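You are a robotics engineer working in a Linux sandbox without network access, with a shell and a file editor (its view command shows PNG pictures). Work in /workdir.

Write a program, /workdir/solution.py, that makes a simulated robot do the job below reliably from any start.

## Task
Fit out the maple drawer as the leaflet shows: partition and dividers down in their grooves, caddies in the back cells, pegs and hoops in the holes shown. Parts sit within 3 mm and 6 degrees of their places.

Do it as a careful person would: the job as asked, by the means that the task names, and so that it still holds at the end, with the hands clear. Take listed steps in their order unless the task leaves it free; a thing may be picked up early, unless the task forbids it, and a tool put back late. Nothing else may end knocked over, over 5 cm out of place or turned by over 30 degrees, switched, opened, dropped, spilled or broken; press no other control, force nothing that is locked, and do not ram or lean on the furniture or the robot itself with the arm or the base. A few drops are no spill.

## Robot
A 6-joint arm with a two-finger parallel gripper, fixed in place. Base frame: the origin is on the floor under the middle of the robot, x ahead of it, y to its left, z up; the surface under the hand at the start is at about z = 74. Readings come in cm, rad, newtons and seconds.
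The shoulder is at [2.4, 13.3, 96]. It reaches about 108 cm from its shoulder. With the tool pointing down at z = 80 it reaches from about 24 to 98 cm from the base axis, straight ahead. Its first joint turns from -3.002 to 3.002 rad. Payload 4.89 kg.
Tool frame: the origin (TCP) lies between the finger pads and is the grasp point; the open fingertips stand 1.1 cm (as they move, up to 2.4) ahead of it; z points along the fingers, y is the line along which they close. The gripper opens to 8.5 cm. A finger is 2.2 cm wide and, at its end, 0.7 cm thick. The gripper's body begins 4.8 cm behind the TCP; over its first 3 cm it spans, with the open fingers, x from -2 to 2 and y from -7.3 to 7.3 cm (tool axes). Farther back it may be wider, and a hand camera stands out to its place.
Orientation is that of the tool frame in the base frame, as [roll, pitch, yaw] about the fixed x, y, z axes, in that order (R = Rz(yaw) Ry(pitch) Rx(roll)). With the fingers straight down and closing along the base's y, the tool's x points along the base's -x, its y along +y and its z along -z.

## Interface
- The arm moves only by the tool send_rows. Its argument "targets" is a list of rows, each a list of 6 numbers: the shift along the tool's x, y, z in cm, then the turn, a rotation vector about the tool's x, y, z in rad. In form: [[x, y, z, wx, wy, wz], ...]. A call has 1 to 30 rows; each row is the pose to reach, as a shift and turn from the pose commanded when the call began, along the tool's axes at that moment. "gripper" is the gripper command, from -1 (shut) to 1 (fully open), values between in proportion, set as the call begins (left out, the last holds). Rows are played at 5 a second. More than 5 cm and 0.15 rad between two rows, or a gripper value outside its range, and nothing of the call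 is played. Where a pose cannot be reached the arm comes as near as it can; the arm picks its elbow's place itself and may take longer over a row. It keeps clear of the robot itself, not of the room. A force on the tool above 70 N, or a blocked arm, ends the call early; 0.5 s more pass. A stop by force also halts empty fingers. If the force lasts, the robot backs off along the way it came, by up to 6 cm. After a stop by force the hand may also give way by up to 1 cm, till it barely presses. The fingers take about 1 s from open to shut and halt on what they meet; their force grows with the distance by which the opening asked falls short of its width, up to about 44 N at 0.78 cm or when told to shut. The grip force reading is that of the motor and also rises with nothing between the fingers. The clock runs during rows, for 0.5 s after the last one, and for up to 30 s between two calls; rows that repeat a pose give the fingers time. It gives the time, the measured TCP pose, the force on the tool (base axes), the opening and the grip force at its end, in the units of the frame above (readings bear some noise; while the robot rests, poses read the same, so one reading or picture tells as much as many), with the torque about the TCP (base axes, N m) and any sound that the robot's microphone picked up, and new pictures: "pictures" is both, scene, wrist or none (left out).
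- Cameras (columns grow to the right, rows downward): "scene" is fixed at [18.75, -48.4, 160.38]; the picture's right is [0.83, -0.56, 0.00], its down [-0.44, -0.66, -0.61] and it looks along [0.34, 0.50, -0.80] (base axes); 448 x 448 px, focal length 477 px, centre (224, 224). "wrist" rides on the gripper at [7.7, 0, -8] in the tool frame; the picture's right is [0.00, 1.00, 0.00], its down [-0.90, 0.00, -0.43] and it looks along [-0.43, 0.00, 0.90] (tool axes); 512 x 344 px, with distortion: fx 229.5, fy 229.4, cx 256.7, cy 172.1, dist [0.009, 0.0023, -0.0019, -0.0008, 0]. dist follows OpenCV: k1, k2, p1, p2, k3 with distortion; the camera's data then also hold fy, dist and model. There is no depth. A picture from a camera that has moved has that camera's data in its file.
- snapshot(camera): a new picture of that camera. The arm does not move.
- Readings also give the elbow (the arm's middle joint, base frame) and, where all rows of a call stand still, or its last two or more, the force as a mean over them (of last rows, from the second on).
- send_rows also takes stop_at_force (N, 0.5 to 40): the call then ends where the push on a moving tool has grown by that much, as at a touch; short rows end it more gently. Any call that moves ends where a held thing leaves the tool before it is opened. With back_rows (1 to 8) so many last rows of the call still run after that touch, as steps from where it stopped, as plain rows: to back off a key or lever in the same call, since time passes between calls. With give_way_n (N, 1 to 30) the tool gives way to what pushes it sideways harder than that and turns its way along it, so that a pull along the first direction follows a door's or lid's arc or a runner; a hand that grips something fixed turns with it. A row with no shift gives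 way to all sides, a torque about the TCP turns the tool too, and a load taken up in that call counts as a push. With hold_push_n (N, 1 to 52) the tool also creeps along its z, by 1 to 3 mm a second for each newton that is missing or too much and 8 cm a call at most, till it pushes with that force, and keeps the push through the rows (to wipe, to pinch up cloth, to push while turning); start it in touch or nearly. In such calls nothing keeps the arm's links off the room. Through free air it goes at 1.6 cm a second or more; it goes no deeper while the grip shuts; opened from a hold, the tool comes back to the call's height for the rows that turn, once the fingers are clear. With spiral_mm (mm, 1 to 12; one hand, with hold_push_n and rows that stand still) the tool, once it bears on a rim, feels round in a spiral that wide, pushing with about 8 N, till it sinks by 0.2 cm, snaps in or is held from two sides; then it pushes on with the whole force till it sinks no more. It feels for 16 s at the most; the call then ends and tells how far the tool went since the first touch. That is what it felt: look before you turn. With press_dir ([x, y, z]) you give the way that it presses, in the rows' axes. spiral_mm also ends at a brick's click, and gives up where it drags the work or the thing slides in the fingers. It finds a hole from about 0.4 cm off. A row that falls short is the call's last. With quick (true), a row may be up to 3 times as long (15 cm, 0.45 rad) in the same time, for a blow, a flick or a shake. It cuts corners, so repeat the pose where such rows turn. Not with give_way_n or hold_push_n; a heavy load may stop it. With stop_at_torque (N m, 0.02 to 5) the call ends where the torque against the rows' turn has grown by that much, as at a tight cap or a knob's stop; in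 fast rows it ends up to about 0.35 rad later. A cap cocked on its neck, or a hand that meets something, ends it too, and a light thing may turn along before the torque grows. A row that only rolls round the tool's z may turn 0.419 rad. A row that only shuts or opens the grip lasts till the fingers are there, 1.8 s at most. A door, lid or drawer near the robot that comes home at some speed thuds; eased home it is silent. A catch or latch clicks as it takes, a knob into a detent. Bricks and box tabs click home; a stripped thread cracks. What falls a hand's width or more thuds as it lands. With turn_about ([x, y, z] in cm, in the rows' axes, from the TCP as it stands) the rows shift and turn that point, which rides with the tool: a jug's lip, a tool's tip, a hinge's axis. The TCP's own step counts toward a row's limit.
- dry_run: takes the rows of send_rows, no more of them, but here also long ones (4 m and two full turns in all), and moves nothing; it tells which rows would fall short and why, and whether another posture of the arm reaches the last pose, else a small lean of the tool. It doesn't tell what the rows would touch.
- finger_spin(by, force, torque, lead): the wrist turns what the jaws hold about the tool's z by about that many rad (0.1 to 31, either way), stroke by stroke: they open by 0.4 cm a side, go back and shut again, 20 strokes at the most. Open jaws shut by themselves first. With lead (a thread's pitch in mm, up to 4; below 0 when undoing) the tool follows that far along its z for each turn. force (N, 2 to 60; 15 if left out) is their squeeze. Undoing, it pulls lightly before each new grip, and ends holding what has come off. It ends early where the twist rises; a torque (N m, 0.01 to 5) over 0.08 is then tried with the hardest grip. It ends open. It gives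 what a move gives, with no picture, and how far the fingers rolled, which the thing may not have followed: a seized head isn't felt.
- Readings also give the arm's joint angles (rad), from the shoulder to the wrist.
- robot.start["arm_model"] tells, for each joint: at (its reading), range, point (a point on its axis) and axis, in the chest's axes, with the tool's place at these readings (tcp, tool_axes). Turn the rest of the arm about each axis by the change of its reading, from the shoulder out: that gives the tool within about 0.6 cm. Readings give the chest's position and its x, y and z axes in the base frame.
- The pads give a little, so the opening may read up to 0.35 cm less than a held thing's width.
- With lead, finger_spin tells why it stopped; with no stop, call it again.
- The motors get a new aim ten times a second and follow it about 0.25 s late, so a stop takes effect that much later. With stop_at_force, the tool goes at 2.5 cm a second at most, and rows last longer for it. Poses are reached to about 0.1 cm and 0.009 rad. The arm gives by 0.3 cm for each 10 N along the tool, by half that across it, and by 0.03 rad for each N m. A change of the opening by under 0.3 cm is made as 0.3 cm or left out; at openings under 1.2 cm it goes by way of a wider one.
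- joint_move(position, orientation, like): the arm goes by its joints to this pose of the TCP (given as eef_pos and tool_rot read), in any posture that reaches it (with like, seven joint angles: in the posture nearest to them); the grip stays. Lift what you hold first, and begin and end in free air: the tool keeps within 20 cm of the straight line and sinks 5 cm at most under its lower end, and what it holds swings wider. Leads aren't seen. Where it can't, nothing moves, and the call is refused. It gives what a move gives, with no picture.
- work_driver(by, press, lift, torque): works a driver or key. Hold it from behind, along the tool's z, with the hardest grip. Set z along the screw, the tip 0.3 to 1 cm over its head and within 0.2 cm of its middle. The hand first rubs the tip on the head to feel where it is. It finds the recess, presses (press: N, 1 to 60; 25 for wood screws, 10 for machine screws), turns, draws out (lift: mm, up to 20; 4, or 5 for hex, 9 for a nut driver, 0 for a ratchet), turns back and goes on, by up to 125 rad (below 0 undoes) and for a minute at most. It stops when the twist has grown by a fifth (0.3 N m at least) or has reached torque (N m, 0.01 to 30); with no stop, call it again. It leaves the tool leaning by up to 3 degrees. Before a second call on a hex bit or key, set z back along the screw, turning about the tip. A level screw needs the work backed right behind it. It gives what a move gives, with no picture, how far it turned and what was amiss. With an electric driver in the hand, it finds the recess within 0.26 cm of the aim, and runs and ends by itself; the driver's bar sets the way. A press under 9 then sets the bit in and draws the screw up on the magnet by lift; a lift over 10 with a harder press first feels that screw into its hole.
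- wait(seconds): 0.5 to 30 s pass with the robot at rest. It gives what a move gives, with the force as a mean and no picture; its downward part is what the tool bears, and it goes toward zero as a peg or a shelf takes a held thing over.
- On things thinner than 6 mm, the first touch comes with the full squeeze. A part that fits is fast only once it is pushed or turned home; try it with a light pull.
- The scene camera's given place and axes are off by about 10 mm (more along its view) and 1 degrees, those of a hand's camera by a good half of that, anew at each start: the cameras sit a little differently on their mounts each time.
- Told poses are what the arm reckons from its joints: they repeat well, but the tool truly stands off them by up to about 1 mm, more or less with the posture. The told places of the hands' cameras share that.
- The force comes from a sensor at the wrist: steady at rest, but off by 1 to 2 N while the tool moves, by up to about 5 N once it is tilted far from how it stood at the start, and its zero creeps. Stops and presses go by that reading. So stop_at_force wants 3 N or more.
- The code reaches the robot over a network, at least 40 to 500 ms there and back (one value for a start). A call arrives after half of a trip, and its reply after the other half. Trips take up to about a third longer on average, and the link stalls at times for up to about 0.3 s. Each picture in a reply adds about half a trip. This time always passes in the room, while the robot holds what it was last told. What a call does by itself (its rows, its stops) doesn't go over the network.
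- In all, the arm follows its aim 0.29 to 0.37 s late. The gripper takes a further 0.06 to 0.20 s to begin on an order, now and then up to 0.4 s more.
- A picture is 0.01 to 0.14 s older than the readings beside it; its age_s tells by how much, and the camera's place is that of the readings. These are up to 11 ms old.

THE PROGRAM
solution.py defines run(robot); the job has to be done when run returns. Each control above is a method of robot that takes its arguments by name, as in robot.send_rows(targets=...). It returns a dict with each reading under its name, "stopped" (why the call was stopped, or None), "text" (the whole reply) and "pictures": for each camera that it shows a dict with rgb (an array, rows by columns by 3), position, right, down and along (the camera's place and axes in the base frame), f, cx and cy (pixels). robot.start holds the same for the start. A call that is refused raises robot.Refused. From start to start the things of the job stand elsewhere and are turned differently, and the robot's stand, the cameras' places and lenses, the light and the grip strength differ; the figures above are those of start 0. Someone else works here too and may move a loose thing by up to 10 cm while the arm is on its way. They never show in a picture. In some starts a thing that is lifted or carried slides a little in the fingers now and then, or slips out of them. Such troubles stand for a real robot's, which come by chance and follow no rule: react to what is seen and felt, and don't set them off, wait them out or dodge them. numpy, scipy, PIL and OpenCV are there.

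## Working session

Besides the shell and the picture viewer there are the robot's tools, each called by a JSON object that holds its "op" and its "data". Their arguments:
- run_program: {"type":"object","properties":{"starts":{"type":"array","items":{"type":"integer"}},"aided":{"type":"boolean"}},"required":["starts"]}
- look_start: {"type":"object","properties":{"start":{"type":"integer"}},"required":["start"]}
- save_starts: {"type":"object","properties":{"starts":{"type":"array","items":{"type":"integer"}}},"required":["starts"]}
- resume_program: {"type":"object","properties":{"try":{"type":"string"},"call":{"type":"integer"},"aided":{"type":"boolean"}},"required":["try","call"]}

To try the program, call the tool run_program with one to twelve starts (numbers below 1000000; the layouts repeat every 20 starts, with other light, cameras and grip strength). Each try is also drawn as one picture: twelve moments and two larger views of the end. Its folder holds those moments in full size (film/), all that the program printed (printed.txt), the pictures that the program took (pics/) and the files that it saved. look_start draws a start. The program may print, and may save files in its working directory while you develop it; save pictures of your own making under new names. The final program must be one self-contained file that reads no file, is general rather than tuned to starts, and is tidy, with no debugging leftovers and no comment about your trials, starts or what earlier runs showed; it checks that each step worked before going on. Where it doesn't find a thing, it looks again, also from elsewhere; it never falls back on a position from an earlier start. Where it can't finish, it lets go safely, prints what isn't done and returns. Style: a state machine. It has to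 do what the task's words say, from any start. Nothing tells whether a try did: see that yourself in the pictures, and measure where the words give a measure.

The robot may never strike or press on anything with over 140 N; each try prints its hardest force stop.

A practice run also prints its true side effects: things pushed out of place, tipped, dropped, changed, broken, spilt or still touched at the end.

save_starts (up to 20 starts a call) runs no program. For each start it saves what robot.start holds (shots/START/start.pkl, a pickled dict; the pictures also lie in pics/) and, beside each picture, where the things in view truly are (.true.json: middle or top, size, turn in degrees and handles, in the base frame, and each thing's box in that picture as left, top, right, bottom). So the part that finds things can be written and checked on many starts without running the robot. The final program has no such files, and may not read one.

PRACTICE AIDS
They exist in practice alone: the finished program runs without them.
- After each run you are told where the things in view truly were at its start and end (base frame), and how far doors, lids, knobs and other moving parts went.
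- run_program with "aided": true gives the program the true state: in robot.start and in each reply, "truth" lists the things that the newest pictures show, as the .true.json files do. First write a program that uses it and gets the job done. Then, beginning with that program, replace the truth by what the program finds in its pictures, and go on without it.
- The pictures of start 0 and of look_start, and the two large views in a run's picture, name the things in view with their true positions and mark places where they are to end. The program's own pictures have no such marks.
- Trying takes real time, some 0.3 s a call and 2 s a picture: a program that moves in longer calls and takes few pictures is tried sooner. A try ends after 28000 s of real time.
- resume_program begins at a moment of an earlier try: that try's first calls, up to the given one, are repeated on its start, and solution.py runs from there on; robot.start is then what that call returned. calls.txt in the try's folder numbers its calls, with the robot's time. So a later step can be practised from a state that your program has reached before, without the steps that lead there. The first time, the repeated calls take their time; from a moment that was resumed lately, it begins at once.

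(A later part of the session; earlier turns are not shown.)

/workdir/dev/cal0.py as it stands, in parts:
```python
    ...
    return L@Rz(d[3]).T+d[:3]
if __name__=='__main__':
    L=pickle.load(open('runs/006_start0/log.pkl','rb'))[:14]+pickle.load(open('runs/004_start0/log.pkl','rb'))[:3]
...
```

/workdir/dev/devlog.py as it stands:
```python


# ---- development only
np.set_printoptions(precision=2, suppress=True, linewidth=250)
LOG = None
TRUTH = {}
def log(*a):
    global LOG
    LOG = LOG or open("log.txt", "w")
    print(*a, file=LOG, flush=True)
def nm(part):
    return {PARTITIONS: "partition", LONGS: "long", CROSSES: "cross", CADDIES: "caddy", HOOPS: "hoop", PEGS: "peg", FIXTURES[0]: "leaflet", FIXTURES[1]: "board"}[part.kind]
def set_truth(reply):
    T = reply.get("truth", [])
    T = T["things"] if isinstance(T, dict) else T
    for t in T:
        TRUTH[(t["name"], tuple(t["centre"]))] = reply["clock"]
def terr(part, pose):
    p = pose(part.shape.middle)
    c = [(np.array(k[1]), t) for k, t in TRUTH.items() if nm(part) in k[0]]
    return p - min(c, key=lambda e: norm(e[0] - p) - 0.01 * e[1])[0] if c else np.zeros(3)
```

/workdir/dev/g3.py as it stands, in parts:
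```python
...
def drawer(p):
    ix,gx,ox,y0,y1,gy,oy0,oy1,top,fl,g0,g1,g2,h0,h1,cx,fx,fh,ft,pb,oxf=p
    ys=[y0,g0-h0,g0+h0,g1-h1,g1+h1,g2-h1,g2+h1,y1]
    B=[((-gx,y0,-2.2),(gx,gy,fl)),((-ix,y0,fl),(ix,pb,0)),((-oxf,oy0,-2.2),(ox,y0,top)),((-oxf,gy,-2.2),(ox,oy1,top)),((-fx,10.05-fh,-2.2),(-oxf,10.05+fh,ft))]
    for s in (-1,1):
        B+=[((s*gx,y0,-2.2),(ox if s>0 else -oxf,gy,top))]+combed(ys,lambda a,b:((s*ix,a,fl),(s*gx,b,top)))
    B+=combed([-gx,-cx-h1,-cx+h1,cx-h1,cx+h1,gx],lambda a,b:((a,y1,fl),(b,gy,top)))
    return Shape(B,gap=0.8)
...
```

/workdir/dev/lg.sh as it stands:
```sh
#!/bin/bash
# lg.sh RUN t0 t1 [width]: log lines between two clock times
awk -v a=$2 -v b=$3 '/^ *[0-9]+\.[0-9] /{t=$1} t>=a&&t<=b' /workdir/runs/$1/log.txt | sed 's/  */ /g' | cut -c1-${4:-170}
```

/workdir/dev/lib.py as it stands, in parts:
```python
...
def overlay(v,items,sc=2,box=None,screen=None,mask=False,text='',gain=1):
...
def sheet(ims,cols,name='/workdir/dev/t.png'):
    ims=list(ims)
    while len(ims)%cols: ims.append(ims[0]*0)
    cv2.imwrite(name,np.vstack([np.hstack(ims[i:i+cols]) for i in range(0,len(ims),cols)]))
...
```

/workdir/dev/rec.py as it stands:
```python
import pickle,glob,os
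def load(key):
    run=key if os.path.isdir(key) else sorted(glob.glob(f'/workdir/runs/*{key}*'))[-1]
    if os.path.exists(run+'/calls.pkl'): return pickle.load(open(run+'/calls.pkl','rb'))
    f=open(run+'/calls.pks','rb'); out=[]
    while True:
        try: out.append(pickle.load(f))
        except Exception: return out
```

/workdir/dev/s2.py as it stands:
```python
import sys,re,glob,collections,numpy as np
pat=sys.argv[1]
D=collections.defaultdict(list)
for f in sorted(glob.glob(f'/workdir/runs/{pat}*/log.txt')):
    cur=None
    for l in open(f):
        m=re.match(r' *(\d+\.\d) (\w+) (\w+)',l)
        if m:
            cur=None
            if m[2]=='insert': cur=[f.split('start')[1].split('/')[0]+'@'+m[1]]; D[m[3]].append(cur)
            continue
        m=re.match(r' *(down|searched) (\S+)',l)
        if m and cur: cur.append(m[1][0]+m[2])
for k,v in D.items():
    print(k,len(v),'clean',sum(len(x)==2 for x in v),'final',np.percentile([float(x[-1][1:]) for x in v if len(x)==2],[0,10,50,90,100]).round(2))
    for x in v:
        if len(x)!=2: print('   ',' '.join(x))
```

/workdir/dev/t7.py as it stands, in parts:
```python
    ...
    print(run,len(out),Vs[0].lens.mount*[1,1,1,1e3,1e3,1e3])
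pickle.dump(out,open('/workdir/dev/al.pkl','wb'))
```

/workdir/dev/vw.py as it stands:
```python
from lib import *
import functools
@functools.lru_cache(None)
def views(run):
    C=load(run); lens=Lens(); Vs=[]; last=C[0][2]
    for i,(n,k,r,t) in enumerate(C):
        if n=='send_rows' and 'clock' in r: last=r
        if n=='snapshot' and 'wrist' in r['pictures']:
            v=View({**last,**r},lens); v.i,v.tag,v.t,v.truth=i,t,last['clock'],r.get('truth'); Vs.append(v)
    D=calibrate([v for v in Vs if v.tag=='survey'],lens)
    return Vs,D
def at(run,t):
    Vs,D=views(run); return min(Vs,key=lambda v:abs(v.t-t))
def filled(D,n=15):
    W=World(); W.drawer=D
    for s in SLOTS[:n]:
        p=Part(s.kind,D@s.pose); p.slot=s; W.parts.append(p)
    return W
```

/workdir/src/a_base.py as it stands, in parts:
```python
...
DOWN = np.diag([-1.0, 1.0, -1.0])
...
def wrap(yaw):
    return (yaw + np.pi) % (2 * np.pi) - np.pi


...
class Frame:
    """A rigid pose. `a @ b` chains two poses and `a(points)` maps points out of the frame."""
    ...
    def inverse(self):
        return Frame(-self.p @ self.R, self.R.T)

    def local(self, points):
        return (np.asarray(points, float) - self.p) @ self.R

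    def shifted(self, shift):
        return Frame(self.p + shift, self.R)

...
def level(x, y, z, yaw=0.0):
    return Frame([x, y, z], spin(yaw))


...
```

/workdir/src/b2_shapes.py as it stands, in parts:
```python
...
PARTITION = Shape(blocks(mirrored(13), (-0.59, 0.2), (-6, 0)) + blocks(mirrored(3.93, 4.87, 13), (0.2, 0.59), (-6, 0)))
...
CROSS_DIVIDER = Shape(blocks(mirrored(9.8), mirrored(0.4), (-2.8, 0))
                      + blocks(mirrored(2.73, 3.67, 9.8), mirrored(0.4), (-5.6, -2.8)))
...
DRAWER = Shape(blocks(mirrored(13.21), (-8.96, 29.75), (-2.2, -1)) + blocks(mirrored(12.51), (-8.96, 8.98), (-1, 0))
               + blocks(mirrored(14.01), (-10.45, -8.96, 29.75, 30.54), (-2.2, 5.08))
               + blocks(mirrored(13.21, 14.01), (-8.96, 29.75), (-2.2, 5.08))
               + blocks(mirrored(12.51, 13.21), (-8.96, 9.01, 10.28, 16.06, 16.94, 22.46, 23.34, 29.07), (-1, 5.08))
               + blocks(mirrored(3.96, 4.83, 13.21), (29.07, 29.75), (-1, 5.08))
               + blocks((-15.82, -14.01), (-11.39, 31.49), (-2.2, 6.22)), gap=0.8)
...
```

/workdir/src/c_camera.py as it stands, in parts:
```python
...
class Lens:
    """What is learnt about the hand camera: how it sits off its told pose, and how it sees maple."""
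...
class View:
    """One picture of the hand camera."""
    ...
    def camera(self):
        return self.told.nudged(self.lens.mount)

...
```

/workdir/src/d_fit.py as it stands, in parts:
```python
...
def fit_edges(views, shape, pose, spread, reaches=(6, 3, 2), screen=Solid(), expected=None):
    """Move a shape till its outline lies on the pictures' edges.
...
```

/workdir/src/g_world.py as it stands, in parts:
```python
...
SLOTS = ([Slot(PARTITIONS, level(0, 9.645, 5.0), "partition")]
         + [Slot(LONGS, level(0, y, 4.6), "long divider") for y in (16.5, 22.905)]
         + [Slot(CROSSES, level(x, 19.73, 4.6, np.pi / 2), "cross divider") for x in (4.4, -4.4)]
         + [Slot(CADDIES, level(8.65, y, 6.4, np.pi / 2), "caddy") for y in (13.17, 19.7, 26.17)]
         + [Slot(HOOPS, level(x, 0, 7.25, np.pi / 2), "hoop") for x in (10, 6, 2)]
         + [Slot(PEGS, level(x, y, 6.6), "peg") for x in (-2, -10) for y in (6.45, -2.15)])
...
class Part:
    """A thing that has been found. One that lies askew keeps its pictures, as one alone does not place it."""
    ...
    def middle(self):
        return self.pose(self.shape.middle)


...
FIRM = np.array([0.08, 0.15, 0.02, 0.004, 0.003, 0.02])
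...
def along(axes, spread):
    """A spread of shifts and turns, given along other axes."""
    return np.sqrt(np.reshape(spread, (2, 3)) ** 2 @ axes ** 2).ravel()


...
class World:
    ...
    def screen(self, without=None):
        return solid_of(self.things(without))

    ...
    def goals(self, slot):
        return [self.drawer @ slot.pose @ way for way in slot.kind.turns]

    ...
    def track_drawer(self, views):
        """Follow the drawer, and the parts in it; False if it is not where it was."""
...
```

```bash
cd /workdir; cat > dev/u1.py <<'E'
import sys; sys.path[:0]=['/workdir/dev']
from vw import *
Vs,D=views('013_start65')
vs=[v for v in Vs if 239<v.t<275]
print([round(v.t) for v in vs])
sheet([overlay(v,[],sc=1,text='%.0f'%v.t) for v in vs[:6]],3)
for t in vs[2].truth: print(t)
Vs,D=views('013_start69')
vs=[v for v in Vs if 470<v.t<540]
print([(round(v.t),v.tag) for v in vs])
E
python dev/u1.py; dev/lg.sh 013_start69 455 530 230 | head -70
```

```text
[243, 249, 255, 263, 268, 274]
{'name': 'maple drawer box', 'centre': [65.6, 20.3, 78.3], 'size': [43.0, 31.8, 8.6], 'yaw': -92.0, 'tilt': 0, 'foot_top_z': [74.0, 82.6]}
{'name': 'grooved partition', 'centre': [67.6, 19.9, 78.2], 'size': [26.0, 1.2, 6.0], 'yaw': -2.0, 'tilt': 0, 'foot_top_z': [75.2, 81.2]}
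{'name': 'long divider', 'centre': [67.7, 26.7, 78.0], 'size': [26.0, 0.8, 5.6], 'yaw': -2.0, 'tilt': 0, 'foot_top_z': [75.2, 80.8]}
{'name': 'cross divider', 'centre': [72.3, 29.8, 78.0], 'size': [19.6, 0.8, 5.6], 'yaw': 88.0, 'tilt': 0, 'foot_top_z': [75.2, 80.8]}
{'name': 'long divider', 'centre': [68.0, 33.1, 78.0], 'size': [26.0, 0.8, 5.6], 'yaw': -2.0, 'tilt': 0, 'foot_top_z': [75.2, 80.8]}
{'name': 'cross divider', 'centre': [61.5, 50.8, 76.8], 'size': [19.6, 0.8, 5.6], 'yaw': 17.0, 'tilt': 88, 'foot_top_z': [75.2, 78.4]}
{'name': 'plate peg', 'centre': [49.2, -13.7, 77.7], 'size': [2.0, 2.0, 7.5], 'yaw': 124.0, 'tilt': 0, 'foot_top_z': [74.0, 81.5]}
{'name': 'plate peg', 'centre': [86.4, -16.0, 77.7], 'size': [2.0, 2.0, 7.5], 'yaw': 6.0, 'tilt': 0, 'foot_top_z': [74.0, 81.5]}
{'name': 'plate peg', 'centre': [71.2, -28.6, 77.7], 'size': [2.0, 2.0, 7.5], 'yaw': 96.0, 'tilt': 0, 'foot_top_z': [74.0, 81.5]}
{'name': 'plate peg', 'centre': [72.5, -35.4, 77.7], 'size': [2.0, 2.0, 7.5], 'yaw': -17.0, 'tilt': 0, 'foot_top_z': [74.0, 81.5]}
{'name': 'lid hoop', 'centre': [71.0, -14.0, 79.1], 'size': [14.4, 1.5, 8.9], 'yaw': -90.0, 'tilt': 0, 'foot_top_z': [74.6, 83.5]}
{'name': 'lid hoop', 'centre': [76.0, -14.0, 79.1], 'size': [14.4, 1.5, 8.9], 'yaw': -90.0, 'tilt': 0, 'foot_top_z': [74.6, 83.5]}
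{'name': 'lid hoop', 'centre': [81.0, -14.0, 79.1], 'size': [14.4, 1.5, 8.9], 'yaw': -90.0, 'tilt': 0, 'foot_top_z': [74.6, 83.5]}
{'name': 'lift-out caddy', 'centre': [53.0, -6.4, 77.7], 'size': [5.3, 7.3, 7.4], 'yaw': -96.0, 'tilt': 0, 'foot_top_z': [74.0, 81.4]}
{'name': 'lift-out caddy', 'centre': [57.0, -18.3, 77.7], 'size': [5.3, 7.3, 7.4], 'yaw': -101.0, 'tilt': 0, 'foot_top_z': [74.0, 81.4]}
{'name': 'lift-out caddy', 'centre': [53.3, -35.2, 77.7], 'size': [5.3, 7.3, 7.4], 'yaw': 23.0, 'tilt': 0, 'foot_top_z': [74.0, 81.4]}
[(472, 'grasp'), (479, 'align'), (485, 'align'), (489, 'align'), (496, 'release'), (503, 'approach'), (508, 'grasp'), (521, 'align'), (525, 'align'), (529, 'reorient'), (534, 'reorient'), (539, 'reorient')]
 459.1 centre peg [60.88 -2.63 82.84] w 1.96
 459.1 release peg [60.88 -2.63 82.84] w 1.96
 drawer edges [-0.02 -0.01 -0.63] sup 0.90 n 150 [11] [-0. -0. -0.03]
 track peg sup 0.81 n 73 step [ 0.04 0.01 -0. ] 0.000 err [ 0.08 -0.05 -0.14]
 placed [ 0.04 0.01 -0. ] 3.0854128942073564e-05
 463.0 choose peg [60.72 -2.67 90.25] w 2.95
 463.0 approach peg [60.72 -2.67 90.25] w 2.95
 plan cost 1.27 grip [0. 0. 0.25] lean 0.00 open 3.9699999999999998 roll -0.50
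 track peg sup 0.76 n 72 step [ 0.04 0.05 -0. ] 0.000 err [ 0.14 -0.06 -0.16]
 467.4 grasp peg [ 63.52 -41.48 88.18] w 3.96
 at pick [ 0.01 -0.02 -0.02 3.36 1.75 -0.01] 
 track peg sup 0.77 n 73 step [-0.02 -0.01 -0. ] 0.000 err [ 0.12 -0.07 -0.17]
 closed 1.99 step [ 0.02 -0.04 -0.02 0. 0. -0. ]
 473.9 carry peg [ 63.55 -41.34 81.72] w 1.99
 479.2 align peg [52.59 6.03 90.48] w 1.99
 held peg 0.53 [-0.03 -0.06 -0. 0.7 -0.34 -0.01] 0.70 [-0.07 -0.06 0.14 0.67 -0.63 -0.01] 0.74 [ 0.06 -0.04 0.11 4.02 -26.25 0.32] err [ 0.12 -0.04 -0.34]
 drawer edges [0.04 0.02 1.23] sup 0.90 n 383 [7] 
 off [ 0.01 0.03 -5.6 ] [ -0.64 -4.14 -1564.08]
 held peg 0.51 [-0.02 0.09 0. -0.32 -0.31 -0.01] 0.56 [-0.06 0.1 0.11 -0.02 -0.43 -0.01] 0.60 [ 0.07 0.1 0.05 0.44 -26.48 0.1 ] err [ 0.09 -0.11 -0.37]
 drawer edges [-0.03 -0.04 -3.09] sup 0.90 n 67 [4] 
 off [-0.2 -0.09 0.03] [ 0.06 1.98 1564.61]
 held peg 0.55 [ 0.03 -0.04 0. 0.05 0.05 -0.01] 0.56 [-0.01 -0.03 0.09 0.19 -0.04 -0. ] 0.55 [-0.09 -0.03 0.15 1.17 11.3 0. ] err [ 0.13 0.01 -0.32]
 drawer edges [0.04 0.11 5.23] sup 0.89 n 216 [7] 
 off [-0.09 0.06 0.08] [-3.16 2.28 7.83]
 489.3 insert peg [52.58 6.01 84.8 ] w 1.96
 down -0.15 [0.04 0.04] [-0.2 0.1 0.8] [-0.02, -0.13, -0.01] stopped in row 5: the force on the tool changed by
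 492.3 centre peg [52.51 6.08 83.03] w 1.96
 492.3 release peg [52.51 6.08 83.03] w 1.96
 drawer edges [-0.03 -0.06 -2.39] sup 0.89 n 397 [7] 
 track peg sup 0.77 n 73 step [ 0.07 0.03 -0. ] 0.000 err [ 0.18 -0.05 -0.14]
 placed [ 0.07 0.03 -0. ] 4.443008277601999e-05
 495.8 choose peg [52.51 6.06 90.53] w 2.95
 495.8 approach peg [52.51 6.06 90.53] w 2.95
 plan cost 8.68 grip [ 1.96 0. -1. ] lean 0.47 open 3.9699999999999998 roll 0.69
 track peg sup 0.80 n 66 step [ 0.02 -0.18 0. ] 0.007 err [-0.03 0.07 -0.02]
 503.1 grasp peg [ 74.04 -44.14 82.69] w 3.96
 at pick [ 0.03 -0.02 -0. -2.64 2.38 2.07] 
 track peg sup 0.77 n 68 step [ 0.01 0. -0. ] 0.002 err [-0.02 0.07 -0.02]
 closed 1.96 step [ 0.03 -0.01 -0. -0. 0. 0. ]
 510.5 carry peg [ 74.04 -41.42 76.93] w 1.96
 521.3 align peg [53.47 -4.27 89.35] w 1.96
 held peg 0.84 [ 0.08 0.05 0.05 0.06 -0.18 -0.12] 0.83 [ 0.11 0.05 0.03 0.06 -0.08 -0.12] 0.85 [ 0.35 0.04 -0.11 -0.72 -89.88 1.26] err [-0.03 0. -0.12]
 drawer edges [-0.03 -0.06 -5.26] sup 0.72 n 255 [4] 
 off [-0.07 0. -5.72] [ 0.14 2.12 -5.38]
 held peg 0.45 [ 0.02 0.03 0.01 -0.31 -0.03 0.62] 0.39 [ 0.05 -0.01 -0.01 0.2 -0. -0.39] 0.49 [ 0.22 -0. -0.33 0.11 128.04 -0.25] err [-0.1 0.02 -0.2 ]
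 drawer edges [ 0.48 -0.06 11.57] sup 0.52 n 17 [0] 
 524.6 reorient peg [53.41 -4.25 83.7 ] w 1.96
 drawer edges [0.02 0.02 4.04] sup 0.85 n 1216 [9, 11, 5] [-0.02 -0.02 -0.84]
```

View /workdir/dev/t.png

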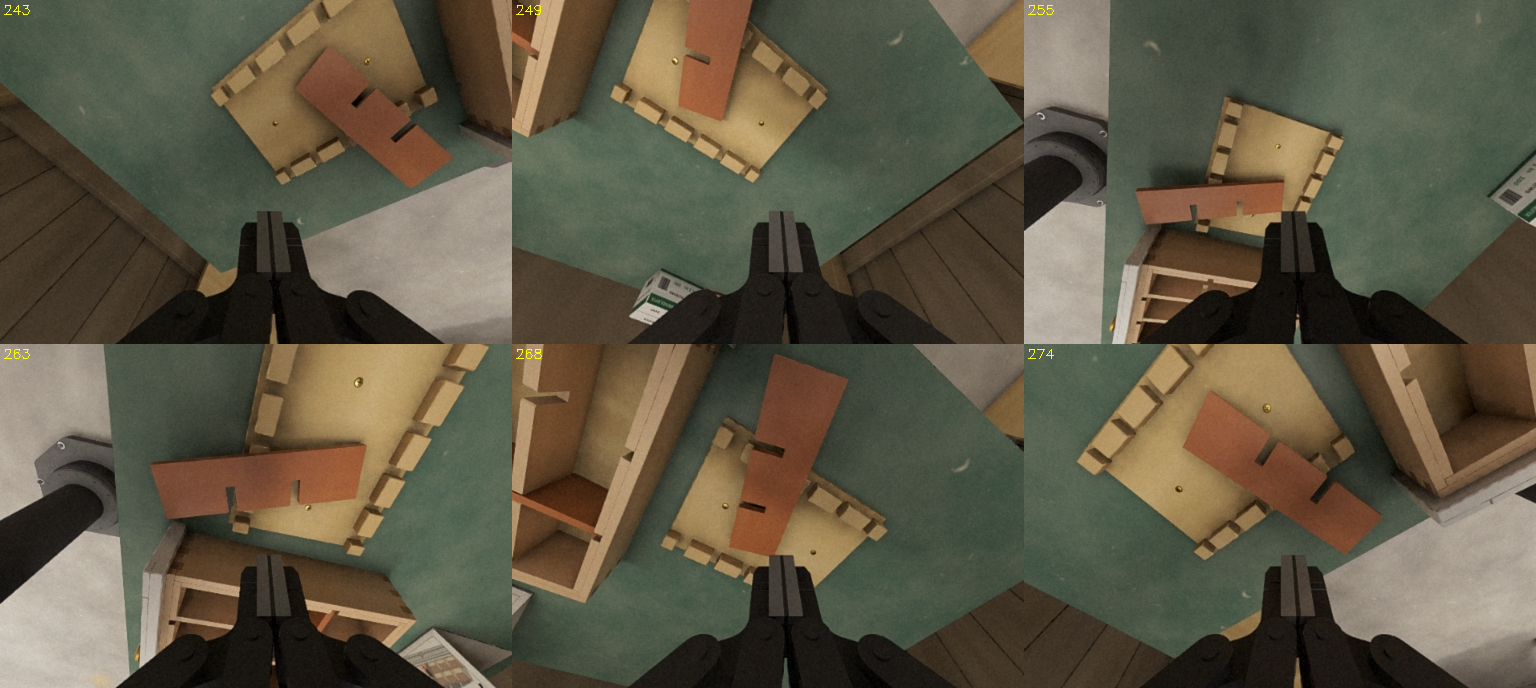

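```bash
cd /workdir; ls runs | tr '\n' ' '; cat > dev/u2.py <<'E'
import sys; sys.path[:0]=['/workdir/dev']
from rec import *
import numpy as np
for run in sorted(glob.glob('/workdir/runs/*')):
    try: C=load(run)
    except Exception as e: continue
    ev=[]; lifts=0
    for i,(n,k,r,t) in enumerate(C):
        if r.get('stopped') and 'left the tool' in r['stopped']:
            p=C[i-1][2]
            ev.append((round(r['clock']),t,np.round(r['eef_pos']).tolist(),r['stopped'][:18],[c[2].get('width') for c in C[i-2:i]]))
    print(run[14:],len(C),round([c[2]['clock'] for c in C if 'clock' in c[2]][-1]),ev)
E
python dev/u2.py
```

```text
002_start1 003_start0 004_start0 005_start100 005_start101 005_start102 005_start103 005_start104 005_start105 005_start106 005_start107 005_start108 005_start109 006_start0 007_start21 008_start28 008_start29 008_start30 008_start31 008_start32 008_start33 008_start34 008_start35 008_start36 008_start37 008_start38 008_start39 009_start40 009_start41 009_start42 009_start43 009_start44 009_start45 009_start46 009_start47 009_start48 009_start49 010_start50 010_start51 010_start52 010_start53 010_start54 010_start55 010_start56 010_start57 010_start58 010_start59 011_start61 012_start61 013_start60 013_start62 013_start63 013_start64 013_start65 013_start66 013_start67 013_start68 013_start69 013_start70 013_start71 013_start72 007_start21 277 630 []
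008_start28 221 673 []
008_start29 213 497 []
008_start30 241 687 [(619, 'peg:lift', [78.0, -1.0, 94.0], 'stopped in row 7: ', [3.55, 1.95]), (680, 'peg:carry', [61.0, -12.0, 94.0], 'stopped in row 7: ', [1.98, 1.98])]
008_start31 226 590 []
008_start32 259 648 []
008_start33 225 661 [(454, 'hoop:lift', [76.0, -24.0, 95.0], 'stopped in row 6: ', [2.93, 1.44])]
008_start34 250 622 [(154, 'cross:lift', [66.0, 54.0, 89.0], 'stopped in row 5: ', [2.72, 0.81])]
008_start35 219 595 []
008_start36 231 645 [(138, 'cross:lift', [56.0, 44.0, 89.0], 'stopped in row 5: ', [2.74, 0.81])]
008_start37 242 603 []
008_start38 259 753 []
008_start39 268 786 []
009_start40 18 66 []
009_start41 58 132 []
009_start42 18 58 []
009_start43 18 56 []
009_start44 18 66 []
009_start45 18 68 []
009_start46 18 58 []
009_start47 18 59 []
009_start48 18 59 []
009_start49 18 59 []
010_start50 18 61 []
010_start51 18 58 []
010_start52 18 58 []
010_start53 18 65 []
010_start54 18 61 []
010_start55 18 58 []
010_start56 18 62 []
010_start57 18 63 []
010_start58 12 42 []
010_start59 18 57 []
011_start61 3 3 []
012_start61 329 649 []
013_start60 288 507 []
013_start62 461 1191 []
013_start63 286 480 []
013_start64 388 817 []
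013_start65 190 464 [(239, 'carry', [64.0, 35.0, 88.0], 'stopped in row 13:', [0.81, 0.81])]
013_start66 176 380 []
013_start67 410 859 []
013_start68 279 844 []
013_start69 337 623 []
013_start70 289 562 []
013_start71 395 841 []
013_start72 290 505 []
```

```bash
cd /workdir; cat > dev/u3.py <<'E'
import sys; sys.path[:0]=['/workdir/dev']
from rec import *
import numpy as np
def show(run,t0,t1):
    C=load(run); print(run)
    for i,(n,k,r,t) in enumerate(C):
        if n=='send_rows' and 'clock' in r and t0<=r['clock']<=t1:
            print(i,r['clock'],t,len(k['targets']),k.get('stop_at_force',''),r['eef_pos'],r.get('mean force','-'),r['wrist_force'],r['wrist_torque'],(r['stopped'] or '')[:18])
show(sys.argv[1],float(sys.argv[2]),float(sys.argv[3]))
E
python dev/s2.py 013 | head -22; python dev/u3.py 013_start66 170 250; python - <<'E'
import sys; sys.path[:0]=['/workdir/dev']
from rec import *
C=load('013_start66'); print([c[2]['text'] for c in C if c[3]=='align' and c[0]=='send_rows'][1])
E
```

```text
partition 14 clean 11 final [-0.1  -0.09 -0.07 -0.04 -0.03]
    62@106.1 d6.20 s6.02 d5.10 s4.87 d4.71 s4.62 d4.57 s4.39 d4.27 s4.14 d4.01
    62@187.1 d5.91 s5.65 d5.48 s5.23 d4.48 s4.33 d4.11 s3.95 d3.83 s3.69 d3.68 s3.47 d2.43 s2.43 d2.43 s2.41 d2.19 s2.23 d2.20
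    62@263.1 d6.68 s6.67 d6.64 s6.59 d6.42 s6.22 d5.19 s5.18 d4.96 s4.91 d4.84 s4.66 d4.23 s4.27 d4.18 s4.06 d3.86 s3.83 d3.67 s3.57 d3.03 s3.05 d3.00 s2.90 d2.52 s2.48 d2.25 s2.25 d1.59 s1.66 d1.55
long 25 clean 24 final [-0.25 -0.19 -0.14 -0.08 -0.05]
    67@143.6 d4.99 s4.79 d4.14 s3.96 d3.47 s3.36 d2.79 s2.63 d2.51 s2.48 d2.47 s2.46 d2.45
cross 27 clean 14 final [-0.24 -0.24 -0.15 -0.1  -0.07]
    60@172.1 d2.41 s2.26 d-0.23
    60@203.9 d2.57 s2.40 d-0.05
    64@187.0 d2.59 s2.46 d-0.15
    65@205.5 d0.36 s0.35 d0.35
    66@201.4 d6.10 s5.98 d5.73 s5.54 d4.46 s4.45 d4.44 s4.41 d4.41 s4.41 d4.39
    66@235.0 d5.54 s5.32 d3.94 s3.93 d3.93 s3.89 d3.88 s3.87 d3.87
    66@263.9 d3.58 s3.57 d3.56 s3.53 d3.54 s3.50 d3.53
    66@296.0 d3.44 s3.44 d3.44 s3.42 d3.42 s3.40 d3.42
    66@322.8 d2.29 s2.29 d2.29 s2.29 d2.29 s2.29 d2.29
    66@347.9 d4.94 s4.69 d2.67 s2.67 d2.67 s2.67 d2.67 s2.67 d2.67
    69@180.1 d2.70 s2.53 d0.04
    70@197.9 d2.71 s2.53 d-0.05
    72@177.6 d2.47 s2.30 d-0.15
caddy 30 clean 30 final [-0.17 -0.07 -0.02  0.01  0.05]
hoop 25 clean 22 final [-0.2  -0.14 -0.06  0.08  0.12]
013_start66
70 170.6 align 3  [61.55, 22.36, 87.77] [-0.13, 0.06, 0.19] [-0.4, -0.1, 0.5] [0.01, -0.06, 0.02] 
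72 172.6 insert 1  [61.4, 22.37, 87.65] - [-0.4, 0.2, 0.7] [-0.03, -0.06, 0.02] 
73 176.9 insert 16 5 [61.46, 22.36, 80.78] - [-0.1, 0.2, 1.3] [-0.03, -0.08, 0.0] stopped in row 16:
75 179.4 release 3  [61.46, 22.36, 80.78] [-0.3, 0.4, 1.43] [-0.1, 0.2, 1.3] [-0.02, 0.0, 0.02] 
76 181.6 release 6  [61.44, 22.38, 88.32] [-0.4, -0.11, 0.73] [-0.4, -0.1, 0.7] [0.01, -0.04, 0.0] 
78 185.6 approach 11  [56.18, 48.77, 86.87] [0.21, 0.39, 0.7] [0.5, -0.4, 0.9] [0.06, 0.06, 0.01] 
80 187.7 grasp 3  [56.21, 48.75, 83.41] - [0.0, 0.2, 1.2] [-0.04, -0.01, 0.0] 
81 190.1 grasp 7 5.0 [56.22, 48.78, 80.37] - [0.2, -0.2, 1.3] [0.02, 0.04, 0.02] 
83 192.8 grasp 3  [56.22, 48.78, 80.37] [0.14, -0.48, 1.42] [0.4, -0.5, 1.4] [0.06, 0.01, 0.01] 
84 194.2 carry 2  [56.22, 48.79, 82.41] - [0.1, -0.6, 0.5] [0.08, 0.01, -0.01] 
85 199.1 carry 19  [65.81, 17.91, 88.4] [-0.03, 0.02, 0.29] [-0.4, 0.3, 0.3] [-0.04, -0.05, 0.0] 
87 201.4 align 3  [65.68, 17.79, 87.26] [0.31, -0.07, 0.55] [0.0, 0.1, 0.9] [-0.04, -0.01, 0.0] 
89 203.2 insert 1  [65.66, 17.81, 86.84] - [-0.2, 0.0, 0.6] [0.0, -0.03, 0.0] 
90 204.8 insert 16 5 [65.75, 17.84, 86.3] - [-0.1, -0.2, 0.3] [0.02, -0.03, -0.02] stopped in row 4: 
91 208.4 insert 13  [65.71, 17.86, 86.18] - [-0.4, 2.3, 0.6] [0.05, -0.03, -0.02] 
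92 209.9 insert 14 5 [65.75, 17.84, 85.93] - [-0.1, -0.5, 0.1] [0.06, 0.0, -0.01] stopped in row 3: 
93 213.5 insert 13  [65.71, 17.84, 85.74] - [0.7, -0.3, 0.8] [0.09, 0.0, -0.01] 
94 215.4 insert 14 5 [65.73, 17.87, 84.66] - [1.1, 0.4, 1.7] [-0.07, 0.04, 0.05] stopped in row 5: 
95 219.0 insert 13  [65.83, 17.88, 84.65] - [1.1, 1.5, 5.3] [-0.19, 0.04, 0.05] 
96 220.4 insert 11 5 [65.83, 17.89, 84.64] - [0.5, 0.8, 1.1] [-0.07, -0.02, 0.02] stopped in row 3: 
97 224.0 insert 13  [65.77, 17.95, 84.61] - [1.6, 2.5, 4.8] [0.04, -0.05, 0.03] 
98 225.4 insert 11 7 [65.75, 17.9, 84.61] - [1.2, 0.6, 1.8] [0.13, 0.01, -0.02] stopped in row 3: 
99 229.0 insert 13  [65.84, 17.98, 84.61] - [1.9, 4.2, 4.9] [-0.08, 0.05, 0.06] 
100 230.4 insert 11 9 [65.8, 17.92, 84.59] - [1.4, 1.1, 1.2] [0.06, 0.06, 0.0] stopped in row 3: 
101 232.7 insert 6  [65.74, 17.83, 87.8] [0.13, -0.22, -0.13] [0.2, -0.6, -0.3] [0.09, 0.03, -0.01] 
103 235.0 align 3  [65.66, 17.77, 87.38] [0.27, -0.08, 0.37] [0.1, -0.3, 0.3] [0.05, 0.02, 0.0] 
105 236.9 insert 1  [65.67, 17.89, 87.25] - [-0.1, 0.1, 0.6] [-0.02, -0.01, 0.01] 
106 238.7 insert 16 5 [65.66, 17.8, 86.19] - [-0.6, -1.8, -0.2] [-0.11, -0.05, 0.0] stopped in row 5: 
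107 242.3 insert 13  [65.67, 17.87, 85.97] - [0.2, -0.4, 0.3] [0.08, 0.04, -0.01] 
108 244.3 insert 13 5 [65.73, 17.91, 84.59] - [0.4, -0.4, 1.3] [0.21, 0.02, 0.0] stopped in row 6: 
109 247.9 insert 13  [65.74, 17.94, 84.58] - [0.1, 1.0, 5.3] [0.15, -0.02, 0.01] 
110 249.2 insert 10 5 [65.75, 17.93, 84.58] - [0.7, -0.4, 1.2] [0.12, 0.02, 0.0] stopped in row 3: 
clock: 105.7
eef_pos: [61.32, 9.09, 88.06]
tool_rot: [3.14, -0.002, 3.127]
wrist_force: [0.2, 0.7, -1.1]
mean force: [0.18, 0.58, -0.84]
wrist_torque: [-0.09, 0.02, 0.0]
width: 1.19
gripper_force: 21.8
joint angles: [-0.08, 0.323, 0.0, 1.908, 2.229, 1.569, -0.065]
elbow: [19.49, -0.4, 136.3]
joints allow a turn about the tool's z of: [2.967, -2.967]
chest position: [-0.01, 0.0, 96.0]
chest axes: [[1.0, 0.0, 0.0], [0.0, 1.0, 0.0], [0.0, 0.0, 1.0]]
```

```bash
cd /workdir; cat > dev/t8.py <<'E'
import sys; sys.path[:0]=['/workdir/dev']
from vw import *
import lib,pickle,io
A=pickle.load(open('/workdir/dev/al.pkl','rb'))
def mk(a):
    lens=Lens(); lens.mount=a['mount']
    v=View(dict(pictures=dict(wrist=a['data']),width=a['width'],eef_pos=a['pos'],tool_rot=a['rot']),lens)
    D=Frame(*a['D']); D=D.shifted(np.r_[np.subtract(a['b']['centre'],a['b0']['centre'])[:2],0])
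    W=filled(D,a['n']); slot=SLOTS[a['n']]
    x=a['x']; g=min(W.goals(slot),key=lambda g:abs(wrap(g.yaw-np.radians(x['yaw']))))
    # true pose: yaw from the tool, place from truth
    yaw=min((Frame(R=v.tool.R@DOWN).yaw+k*np.pi/2 for k in range(4)),key=lambda y:abs(wrap(y-g.yaw)))
    T=level(x['centre'][0],x['centre'][1],x['centre'][2]-slot.kind.shape.middle[2],yaw)
    # true drawer
    b=a['b']; TD=level(*b['centre'][:2],76.22,D.yaw)@level(0.905+1.0,-10.05,0)
    return v,W,slot,T,TD
if __name__=='__main__':
    for a in A:
        if a['n'] in (3,4) and a['last']:
            v,W,slot,T,TD=mk(a)
            p=Part(slot.kind,T); W.parts.append(p)
            hold=v.tool.inverse()@T
            pose=fit_edges([v],p.shape,T,along(hold.R,FIRM),(5,3,2),W.screen(p)); p.pose=pose
            D0=W.drawer; lib.LOG=io.StringIO()
            W.track_drawer([v])
            tru=(TD@slot.pose).local(T.p); est=(W.drawer@slot.pose).local(pose.p)
            print(a['run'],a['n'],a['t'],'true',tru[:2],'est',est[:2],'err',(est-tru)[:2],' part',(TD@slot.pose).R.T@(pose.p-T.p),'drawer',(TD@slot.pose).local((W.drawer@slot.pose).p)[:2],'survey',(TD@slot.pose).local((D0@slot.pose).p)[:2],'cam side %.0f'%(TD@slot.pose).local(v.camera.p)[0], a['x']['tilt'])
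E
python dev/t8.py
```

```text
60 3 172.1 true [0.12 0.  ] est [-0.04  0.  ] err [-0.16  0.  ]  part [-0.09  0.01 -0.  ] drawer [0.06 0.01] survey [ 0.04 -0.03] cam side -9 1
60 4 203.9 true [0.02 0.  ] est [-0.03  0.02] err [-0.05  0.02]  part [0.01 0.05 0.  ] drawer [0.06 0.03] survey [ 0.04 -0.03] cam side -9 0
62 3 434.8 true [0.2  0.37] est [-0.05 -0.03] err [-0.25 -0.4 ]  part [-0.    0.02 -0.  ] drawer [0.25 0.42] survey [ 0.02 -0.02] cam side -8 0
62 4 466.4 true [-0.17  0.37] est [-0.11  0.01] err [ 0.06 -0.36]  part [-0.    0.03 -0.  ] drawer [-0.06  0.39] survey [ 0.02 -0.02] cam side -9 0
63 3 165.7 true [-0.02 -0.15] est [ 0.02 -0.09] err [0.04 0.06]  part [ 0.02  0.07 -0.  ] drawer [-0.02  0.01] survey [-0.   -0.04] cam side -9 0
63 4 192.0 true [ 0.03 -0.05] est [ 0.05 -0.01] err [0.01 0.04]  part [ 0.02  0.02 -0.  ] drawer [ 0.   -0.02] survey [-0.   -0.04] cam side -9 0
64 3 187.0 true [0.02 0.  ] est [ 0.03 -0.02] err [ 0.01 -0.02]  part [-0.01  0.08 -0.  ] drawer [-0.02  0.1 ] survey [0.01 0.04] cam side -9 0
64 4 220.6 true [0.02 0.  ] est [-0.01  0.01] err [-0.03  0.01]  part [-0.06  0.02 -0.  ] drawer [-0.02  0.01] survey [0.01 0.04] cam side 9 0
65 3 205.5 true [-0.07  0.12] est [-0.06  0.05] err [ 0.01 -0.07]  part [0.03 0.02 0.  ] drawer [0.02 0.09] survey [0.03 0.09] cam side -9 0
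66 3 347.9 true [0.07 0.08] est [0.05 0.02] err [-0.02 -0.07]  part [ 0.   -0.03  0.  ] drawer [0.02 0.04] survey [ 0.03 -0.  ] cam side -8 13
67 3 217.4 true [0.02 0.01] est [0.04 0.01] err [0.02 0.01]  part [ 0.07  0.04 -0.  ] drawer [0.05 0.03] survey [ 0.05 -0.05] cam side -9 0
67 4 252.4 true [ 0.02 -0.09] est [-0.01 -0.06] err [-0.03  0.03]  part [ 0.03  0.05 -0.  ] drawer [0.06 0.02] survey [ 0.05 -0.05] cam side -9 0
68 3 219.7 true [-0.03  0.12] est [0.05 0.02] err [ 0.09 -0.1 ]  part [ 0.02 -0.05 -0.  ] drawer [-0.06  0.05] survey [-0.08  0.09] cam side -8 0
68 4 252.6 true [-0.16  0.22] est [-0.02  0.06] err [ 0.13 -0.17]  part [ 0.05 -0.07 -0.  ] drawer [-0.08  0.1 ] survey [-0.08  0.09] cam side -8 0
69 3 180.1 true [-0.13  0.08] est [-0.03  0.  ] err [ 0.1  -0.08]  part [ 0.07 -0.06  0.  ] drawer [-0.03  0.01] survey [-0.04 -0.01] cam side -9 0
69 4 211.3 true [-0.1  -0.02] est [-0.07 -0.07] err [ 0.03 -0.05]  part [ 0.01 -0.06 -0.  ] drawer [-0.02 -0.01] survey [-0.04 -0.01] cam side -10 0
70 3 197.9 true [0.03 0.02] est [-0.02 -0.02] err [-0.05 -0.04]  part [-0.07  0.01  0.  ] drawer [-0.02  0.04] survey [-0.03  0.01] cam side -9 0
70 4 234.2 true [0.02 0.02] est [ 0.01 -0.02] err [-0.01 -0.03]  part [-0.07 -0.01 -0.  ] drawer [-0.07  0.03] survey [-0.03  0.01] cam side -9 0
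71 3 184.3 true [ 0.06 -0.03] est [ 0.08 -0.01] err [0.02 0.03]  part [-0.    0.03 -0.  ] drawer [-0.02  0.  ] survey [-0.05 -0.02] cam side -8 0
71 4 212.0 true [-0.1   0.07] est [-0.1   0.07] err [-0.  0.]  part [-0.   -0.02 -0.  ] drawer [ 0.   -0.02] survey [-0.05 -0.02] cam side -8 0
72 3 177.6 true [-0.01 -0.  ] est [ 0.05 -0.  ] err [0.06 0.  ]  part [ 0.    0.04 -0.  ] drawer [-0.06  0.04] survey [-0.08  0.02] cam side -9 0
72 4 210.1 true [-0.02 -0.  ] est [0.02 0.03] err [0.04 0.03]  part [-0.03  0.08 -0.  ] drawer [-0.07  0.05] survey [-0.08  0.02] cam side -9 0
```

```bash
cd /workdir; dev/lg.sh 013_start66 60 240 200 | grep -v "^ *find" | head -90; cat > dev/u4.py <<'E'
import sys; sys.path[:0]=['/workdir/dev']
from t8 import *
ims=[]
for a in A:
    if a['run']=='66' and a['n']==3 and a['t']<240:
        v,W,slot,T,TD=mk(a); print(a['t'],a['x'],a['b'],(TD@slot.pose).local(T.p))
        p=Part(slot.kind,T); W.parts.append(p); W.track_drawer([v])
        ims.append(overlay(v,[(DRAWER,W.drawer),(CROSS_DIVIDER,T),(PARTITION,W.parts[0].pose)],sc=3,box=(130,0,256,260),screen=W.screen(),text=str(a['t'])))
sheet(ims[:2],2)
E
python dev/u4.py
```

```text
 89.0 grasp partition [57.45 36.2 87.31] w 3.2
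 at pick [0.02 0.01 0. 0.86 3.63 1.84] 
 track partition sup 0.89 n 105 step [ 0. -0.02 0. ] 0.002 err [-0.08 0.1 -0.05]
 closed 1.19 step [ 0.02 -0.01 0. 0. 0. 0. ]
 96.5 carry partition [57.43 36.2 80.73] w 1.19
 101.5 align partition [61.33 9.06 89.93] w 1.19
 held partition 0.64 [ 0.01 0.06 -0. 1.77 0.15 -3.65] 0.53 [ 0.06 0.06 -0.01 1.5 -0.06 -3.66] 0.62 [ 0.1 0.06 -0.17 2.86 36.24 -3.83] err [-0.01 0.12 -0.05]
 drawer edges [-0.04 0.04 -0.94] sup 0.92 n 168 [23] [ 0.03 -0.02 0.39]
 off [-0.01 0. -1.83] [ 0.13 -6.04 -3.73]
 held partition 0.64 [ 0.01 -0.04 -0. 2.45 0.4 -0.94] 0.53 [-0.04 -0.07 2.11 0.78 -0.49 -3.66] 0.60 [ 0.11 -0.05 -0.2 3.57 34.9 -2.11] err [-0.03 0.11 -0.12]
 drawer edges [-0. -0. 0.42] sup 0.92 n 122 [23] [ 0.01 -0.01 -0.55]
 off [ 0.02 -0.01 0.04] [ 2.56 -6.47 1.2 ]
 105.7 insert partition [61.32 9.09 88.06] w 1.19
 down -0.10 [ 0.05 -0.05] [ 0.2 -0.3 0.5] [0.01, -0.09, 0.05] stopped in row 16: the force on the tool changed b
 111.9 centre partition [61.43 9.05 81.1 ] w 1.19
 drawer edges [-0. -0.01 -0.02] sup 0.48 n 17 [16] [-0.03 0.02 0.32]
 track partition sup 0.68 n 91 step [-0.01 -0.05 0.01] 0.004 err [-0.14 0.07 0.03]
 centre [-0.01 -0.05 0.01]
 111.9 release partition [61.43 9.05 81.1 ] w 1.19
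 drawer edges [ 0.03 -0.01 1.55] sup 0.84 n 159 [22] [-0. 0.03 -1.78]
 track partition sup 0.66 n 174 step [ 0.12 -0.01 0. ] 0.010 err [0.02 0.12 0.02]
 placed [ 0.12 -0.01 0. ] 0.00987574584558439
 116.6 choose partition [61.41 9.07 88.62] w 2.12
 116.6 approach long divider [61.41 9.07 88.62] w 2.12
 plan cost 0.27 grip [ 0. 0. -0.01] lean 0.00 open 2.8 roll 0.46
 track long sup 0.86 n 210 step [-0.03 0.06 0. ] 0.002 err [-0.07 0.12 -0.02]
 121.0 grasp long divider [57.41 40.37 86.86] w 2.74
 at pick [-0.03 -0.01 0.03 -2.57 4.08 3.4 ] 
 track long sup 0.55 n 166 step [-0.1 -0.01 -0. ] 0.002 err [-0.16 0.11 -0.03]
 closed 0.79 step [ 0.06 -0.03 0.03 -0. 0. 0. ]
 128.5 carry long divider [57.41 40.42 80.41] w 0.79
 133.3 align long divider [61.4 15.99 89.52] w 0.79
 held long 0.57 [ 0. 0.04 0. 0.42 -0.23 0.67] 0.60 [-0.04 0.05 0.12 1.07 0.21 -0.96] 0.65 [-0.08 0.06 0.17 2.4 -4. -0.92] err [-0.12 0.04 -0.13]
 drawer edges [-0.03 -0.05 0.66] sup 0.91 n 140 [22] [ 0.03 0.04 -0.64]
 off [-0.02 -0.06 -1.65] [1.68 0.37 3.93]
 held long 0.57 [ 0.02 -0. 0. 0.34 0.33 -0.66] 0.57 [ 0. 0. 0.02 0.41 -0.04 -0.66] 0.63 [ -0.21 -0. -0.43 3.3 -273.32 6.34] err [-0.1 0.08 -0.19]
 drawer edges [-0.04 -0.06 1.15] sup 0.88 n 123 [20] [ 0.01 0.03 -0.94]
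 off [-0.06 -0.03 0.01] [ 1.92 2.42 -1.52]
 141.2 insert long divider [61.41 15.93 87.88] w 0.79
 down -0.19 [-0.03 -0.03] [-0.1 -0.2 0.8] [0.0, -0.13, 0.0] stopped in row 16: the force on the tool changed b
 147.4 centre long divider [61.31 15.88 80.8 ] w 0.79
 drawer edges [ 0.01 0.08 -0.2 ] sup 0.60 n 18 [5] 
 147.4 release long divider [61.31 15.88 80.8 ] w 0.79
 drawer edges [-0.01 -0.01 0.65] sup 0.87 n 146 [20] [ 0.02 0.04 -1.42]
 track long sup 0.88 n 213 step [-0.09 -0.04 -0. ] 0.002 err [-0.14 0.05 0.02]
 placed [-0.09 -0.04 -0. ] 0.0022629984875635464
 151.9 choose long divider [61.29 15.89 88.3 ] w 1.84
 151.9 approach long divider [61.29 15.89 88.3 ] w 1.84
 plan cost 0.24 grip [ 0. 0. -0.01] lean 0.00 open 2.8 roll 0.51
 track long sup 0.89 n 214 step [-0.07 0.03 0. ] 0.001 err [-0.11 0.09 -0.01]
 156.1 grasp long divider [57.42 44.56 86.88] w 2.74
 at pick [-0. 0.05 0.02 1.66 -0.68 -0.8 ] 
 track long sup 0.61 n 171 step [-0.06 0.03 -0. ] 0.003 err [-0.16 0.11 -0.01]
 closed 0.79 step [ 0.06 0.08 0.02 0. -0. -0. ]
 163.4 carry long divider [57.4 44.53 80.4 ] w 0.79
 168.2 align long divider [61.49 22.45 89.55] w 0.79
 held long 0.58 [-0. 0.04 0. 1.36 0.18 -0.18] 0.63 [-0.03 0.04 0.05 1.49 -0.02 -0.22] 0.61 [-0.08 0.06 0.15 4.52 3.38 -0.7 ] err [-0.14 0.08 -0.01]
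 drawer edges [ 0.01 -0. 1.57] sup 0.91 n 145 [8] [ 0.01 -0.02 -2.37]
 off [-0. -0.12 -1.77] [ 5.09 0.81 -1.71]
 held long 0.61 [ 0.04 -0.01 0. 0.11 -0.04 -0.89] 0.72 [-0. -0. 0.08 0.41 0.06 -0.62] 0.71 [ -0.17 -0. -0.55 -26.3 -267.76 3.91] err [-0.09 0.1 -0.18]
 drawer edges [-0.02 -0.01 3.08] sup 0.87 n 134 [6] 
 off [-0.16 -0.04 0.1 ] [ 0.27 -4.2 0.76]
 170.6 insert long divider [61.55 22.36 87.77] w 0.79
 down -0.19 [0.04 0.04] [-0.1 0.2 1.3] [-0.03, -0.08, 0.0] stopped in row 16: the force on the tool changed b
 176.9 centre long divider [61.46 22.36 80.78] w 0.79
 drawer edges [ 0.07 -0.01 2.89] sup 0.93 n 52 [0] 
 track long sup 0.68 n 93 step [-0.01 0.05 0. ] 0.003 err [-0.14 0.1 0.02]
 centre [-0.01 0.05 0. ]
 176.9 release long divider [61.46 22.36 80.78] w 0.79
 drawer edges [-0.06 0.03 -2.77] sup 0.86 n 150 [7] 
 track long sup 0.87 n 211 step [0. 0.04 0. ] 0.003 err [-0.12 0.13 0.02]
 placed [0. 0.04 0. ] 0.002656603964890655
 181.6 choose long divider [61.44 22.38 88.32] w 1.84
 181.6 approach cross divider [61.44 22.38 88.32] w 1.84
 plan cost 1.33 grip [ 1.3 0. -0.01] lean 0.00 open 2.8 roll 0.58
 track cross sup 0.85 n 182 step [ 0.02 0.05 -0. ] 0.001 err [-0.01 0.11 -0.02]
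 185.6 grasp cross divider [56.18 48.77 86.87] w 2.74
 at pick [ 0.03 0.03 0. 0.22 -2.13 -1.05] 
 track cross sup 0.62 n 148 step [-0.01 0.02 -0. ] 0.003 err [-0.02 0.13 -0.03]
 closed 0.79 step [ 0.04 0.05 0. 0. -0. -0. ]
 192.8 carry cross divider [56.22 48.78 80.37] w 0.79
 199.1 align cross divider [65.81 17.91 88.4 ] w 0.79
 held cross 0.68 [-0.01 -0.01 0. -3.84 -0. -7.06] 0.72 [-0.07 -0.04 -0.47 -4.62 0.03 -0.66] 0.75 [-0.09 -0.03 -0.39 -9.59 45.53 -4.48] err [0.04 0.14 0.47]
 drawer edges [-0.08 -0.05 -1.87] sup 0.83 n 174 [0] 
 off [-0.14 -0.12 -1.16] [-0.12 -5.21 -2.2 ]
 held cross 0.75 [-0.02 -0.01 -0. -4.07 0.04 0.77] 0.76 [-0.04 -0.02 -0.15 -4.92 0.11 1.62] 0.76 [-0.04 0.01 0.12 -7.53 79.29 -6.58] err [-0.07 0.06 -0.52]
 drawer edges [ 0.01 0.04 -0.78] sup 0.76 n 154 [0] 
 off [-0.01 0. -0.16] [-0.04 -7.94 -1.36]
 201.4 insert cross divider [65.68 17.79 87.26] w 0.79
 down 6.10 [0.04 0.05] [-0.1 -0.2 0.3] [0.02, -0.03, -0.02] stopped in row 4: the force on the tool changed by
199.1 {'name': 'cross divider', 'centre': [65.8, 19.1, 85.6], 'size': [19.6, 0.8, 5.6], 'yaw': 90.0, 'tilt': 0, 'foot_top_z': [82.8, 88.4]} {'name': 'maple drawer box', 'centre': [59.4, 9.5, 78.3], 'size': [43.0, 31.8, 8.6], 'yaw': -90.0, 'tilt': 0, 'foot_top_z': [74.0, 82.6]} [-0.03 -0.02  7.58]
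   drawer edges [-0.08 -0.03 -0.78] sup 0.83 n 178 [0] 
201.4 {'name': 'cross divider', 'centre': [65.7, 19.0, 84.5], 'size': [19.6, 0.8, 5.6], 'yaw': 90.0, 'tilt': 0, 'foot_top_z': [81.7, 87.3]} {'name': 'maple drawer box', 'centre': [59.4, 9.5, 78.3], 'size': [43.0, 31.8, 8.6], 'yaw': -90.0, 'tilt': 0, 'foot_top_z': [74.0, 82.6]} [-0.13  0.08  6.48]
   drawer edges [-0.07  0.01 -1.31] sup 0.76 n 161 [0] 
232.7 {'name': 'cross divider', 'centre': [65.8, 18.9, 84.9], 'size': [19.6, 0.8, 5.6], 'yaw': 89.0, 'tilt': 14, 'foot_top_z': [79.9, 90.0]} {'name': 'maple drawer box', 'centre': [59.4, 9.5, 78.3], 'size': [43.0, 31.8, 8.6], 'yaw': -90.0, 'tilt': 0, 'foot_top_z': [74.0, 82.6]} [-0.23 -0.02  6.88]
   drawer edges [-0.03 -0.   -0.23] sup 0.83 n 167 [0] 
235.0 {'name': 'cross divider', 'centre': [65.7, 18.8, 84.5], 'size': [19.6, 0.8, 5.6], 'yaw': 89.0, 'tilt': 14, 'foot_top_z': [79.4, 89.6]} {'name': 'maple drawer box', 'centre': [59.4, 9.5, 78.3], 'size': [43.0, 31.8, 8.6], 'yaw': -90.0, 'tilt': 0, 'foot_top_z': [74.0, 82.6]} [-0.33  0.08  6.48]
   drawer edges [-0.04 -0.01 -0.59] sup 0.82 n 160 [0] 
```

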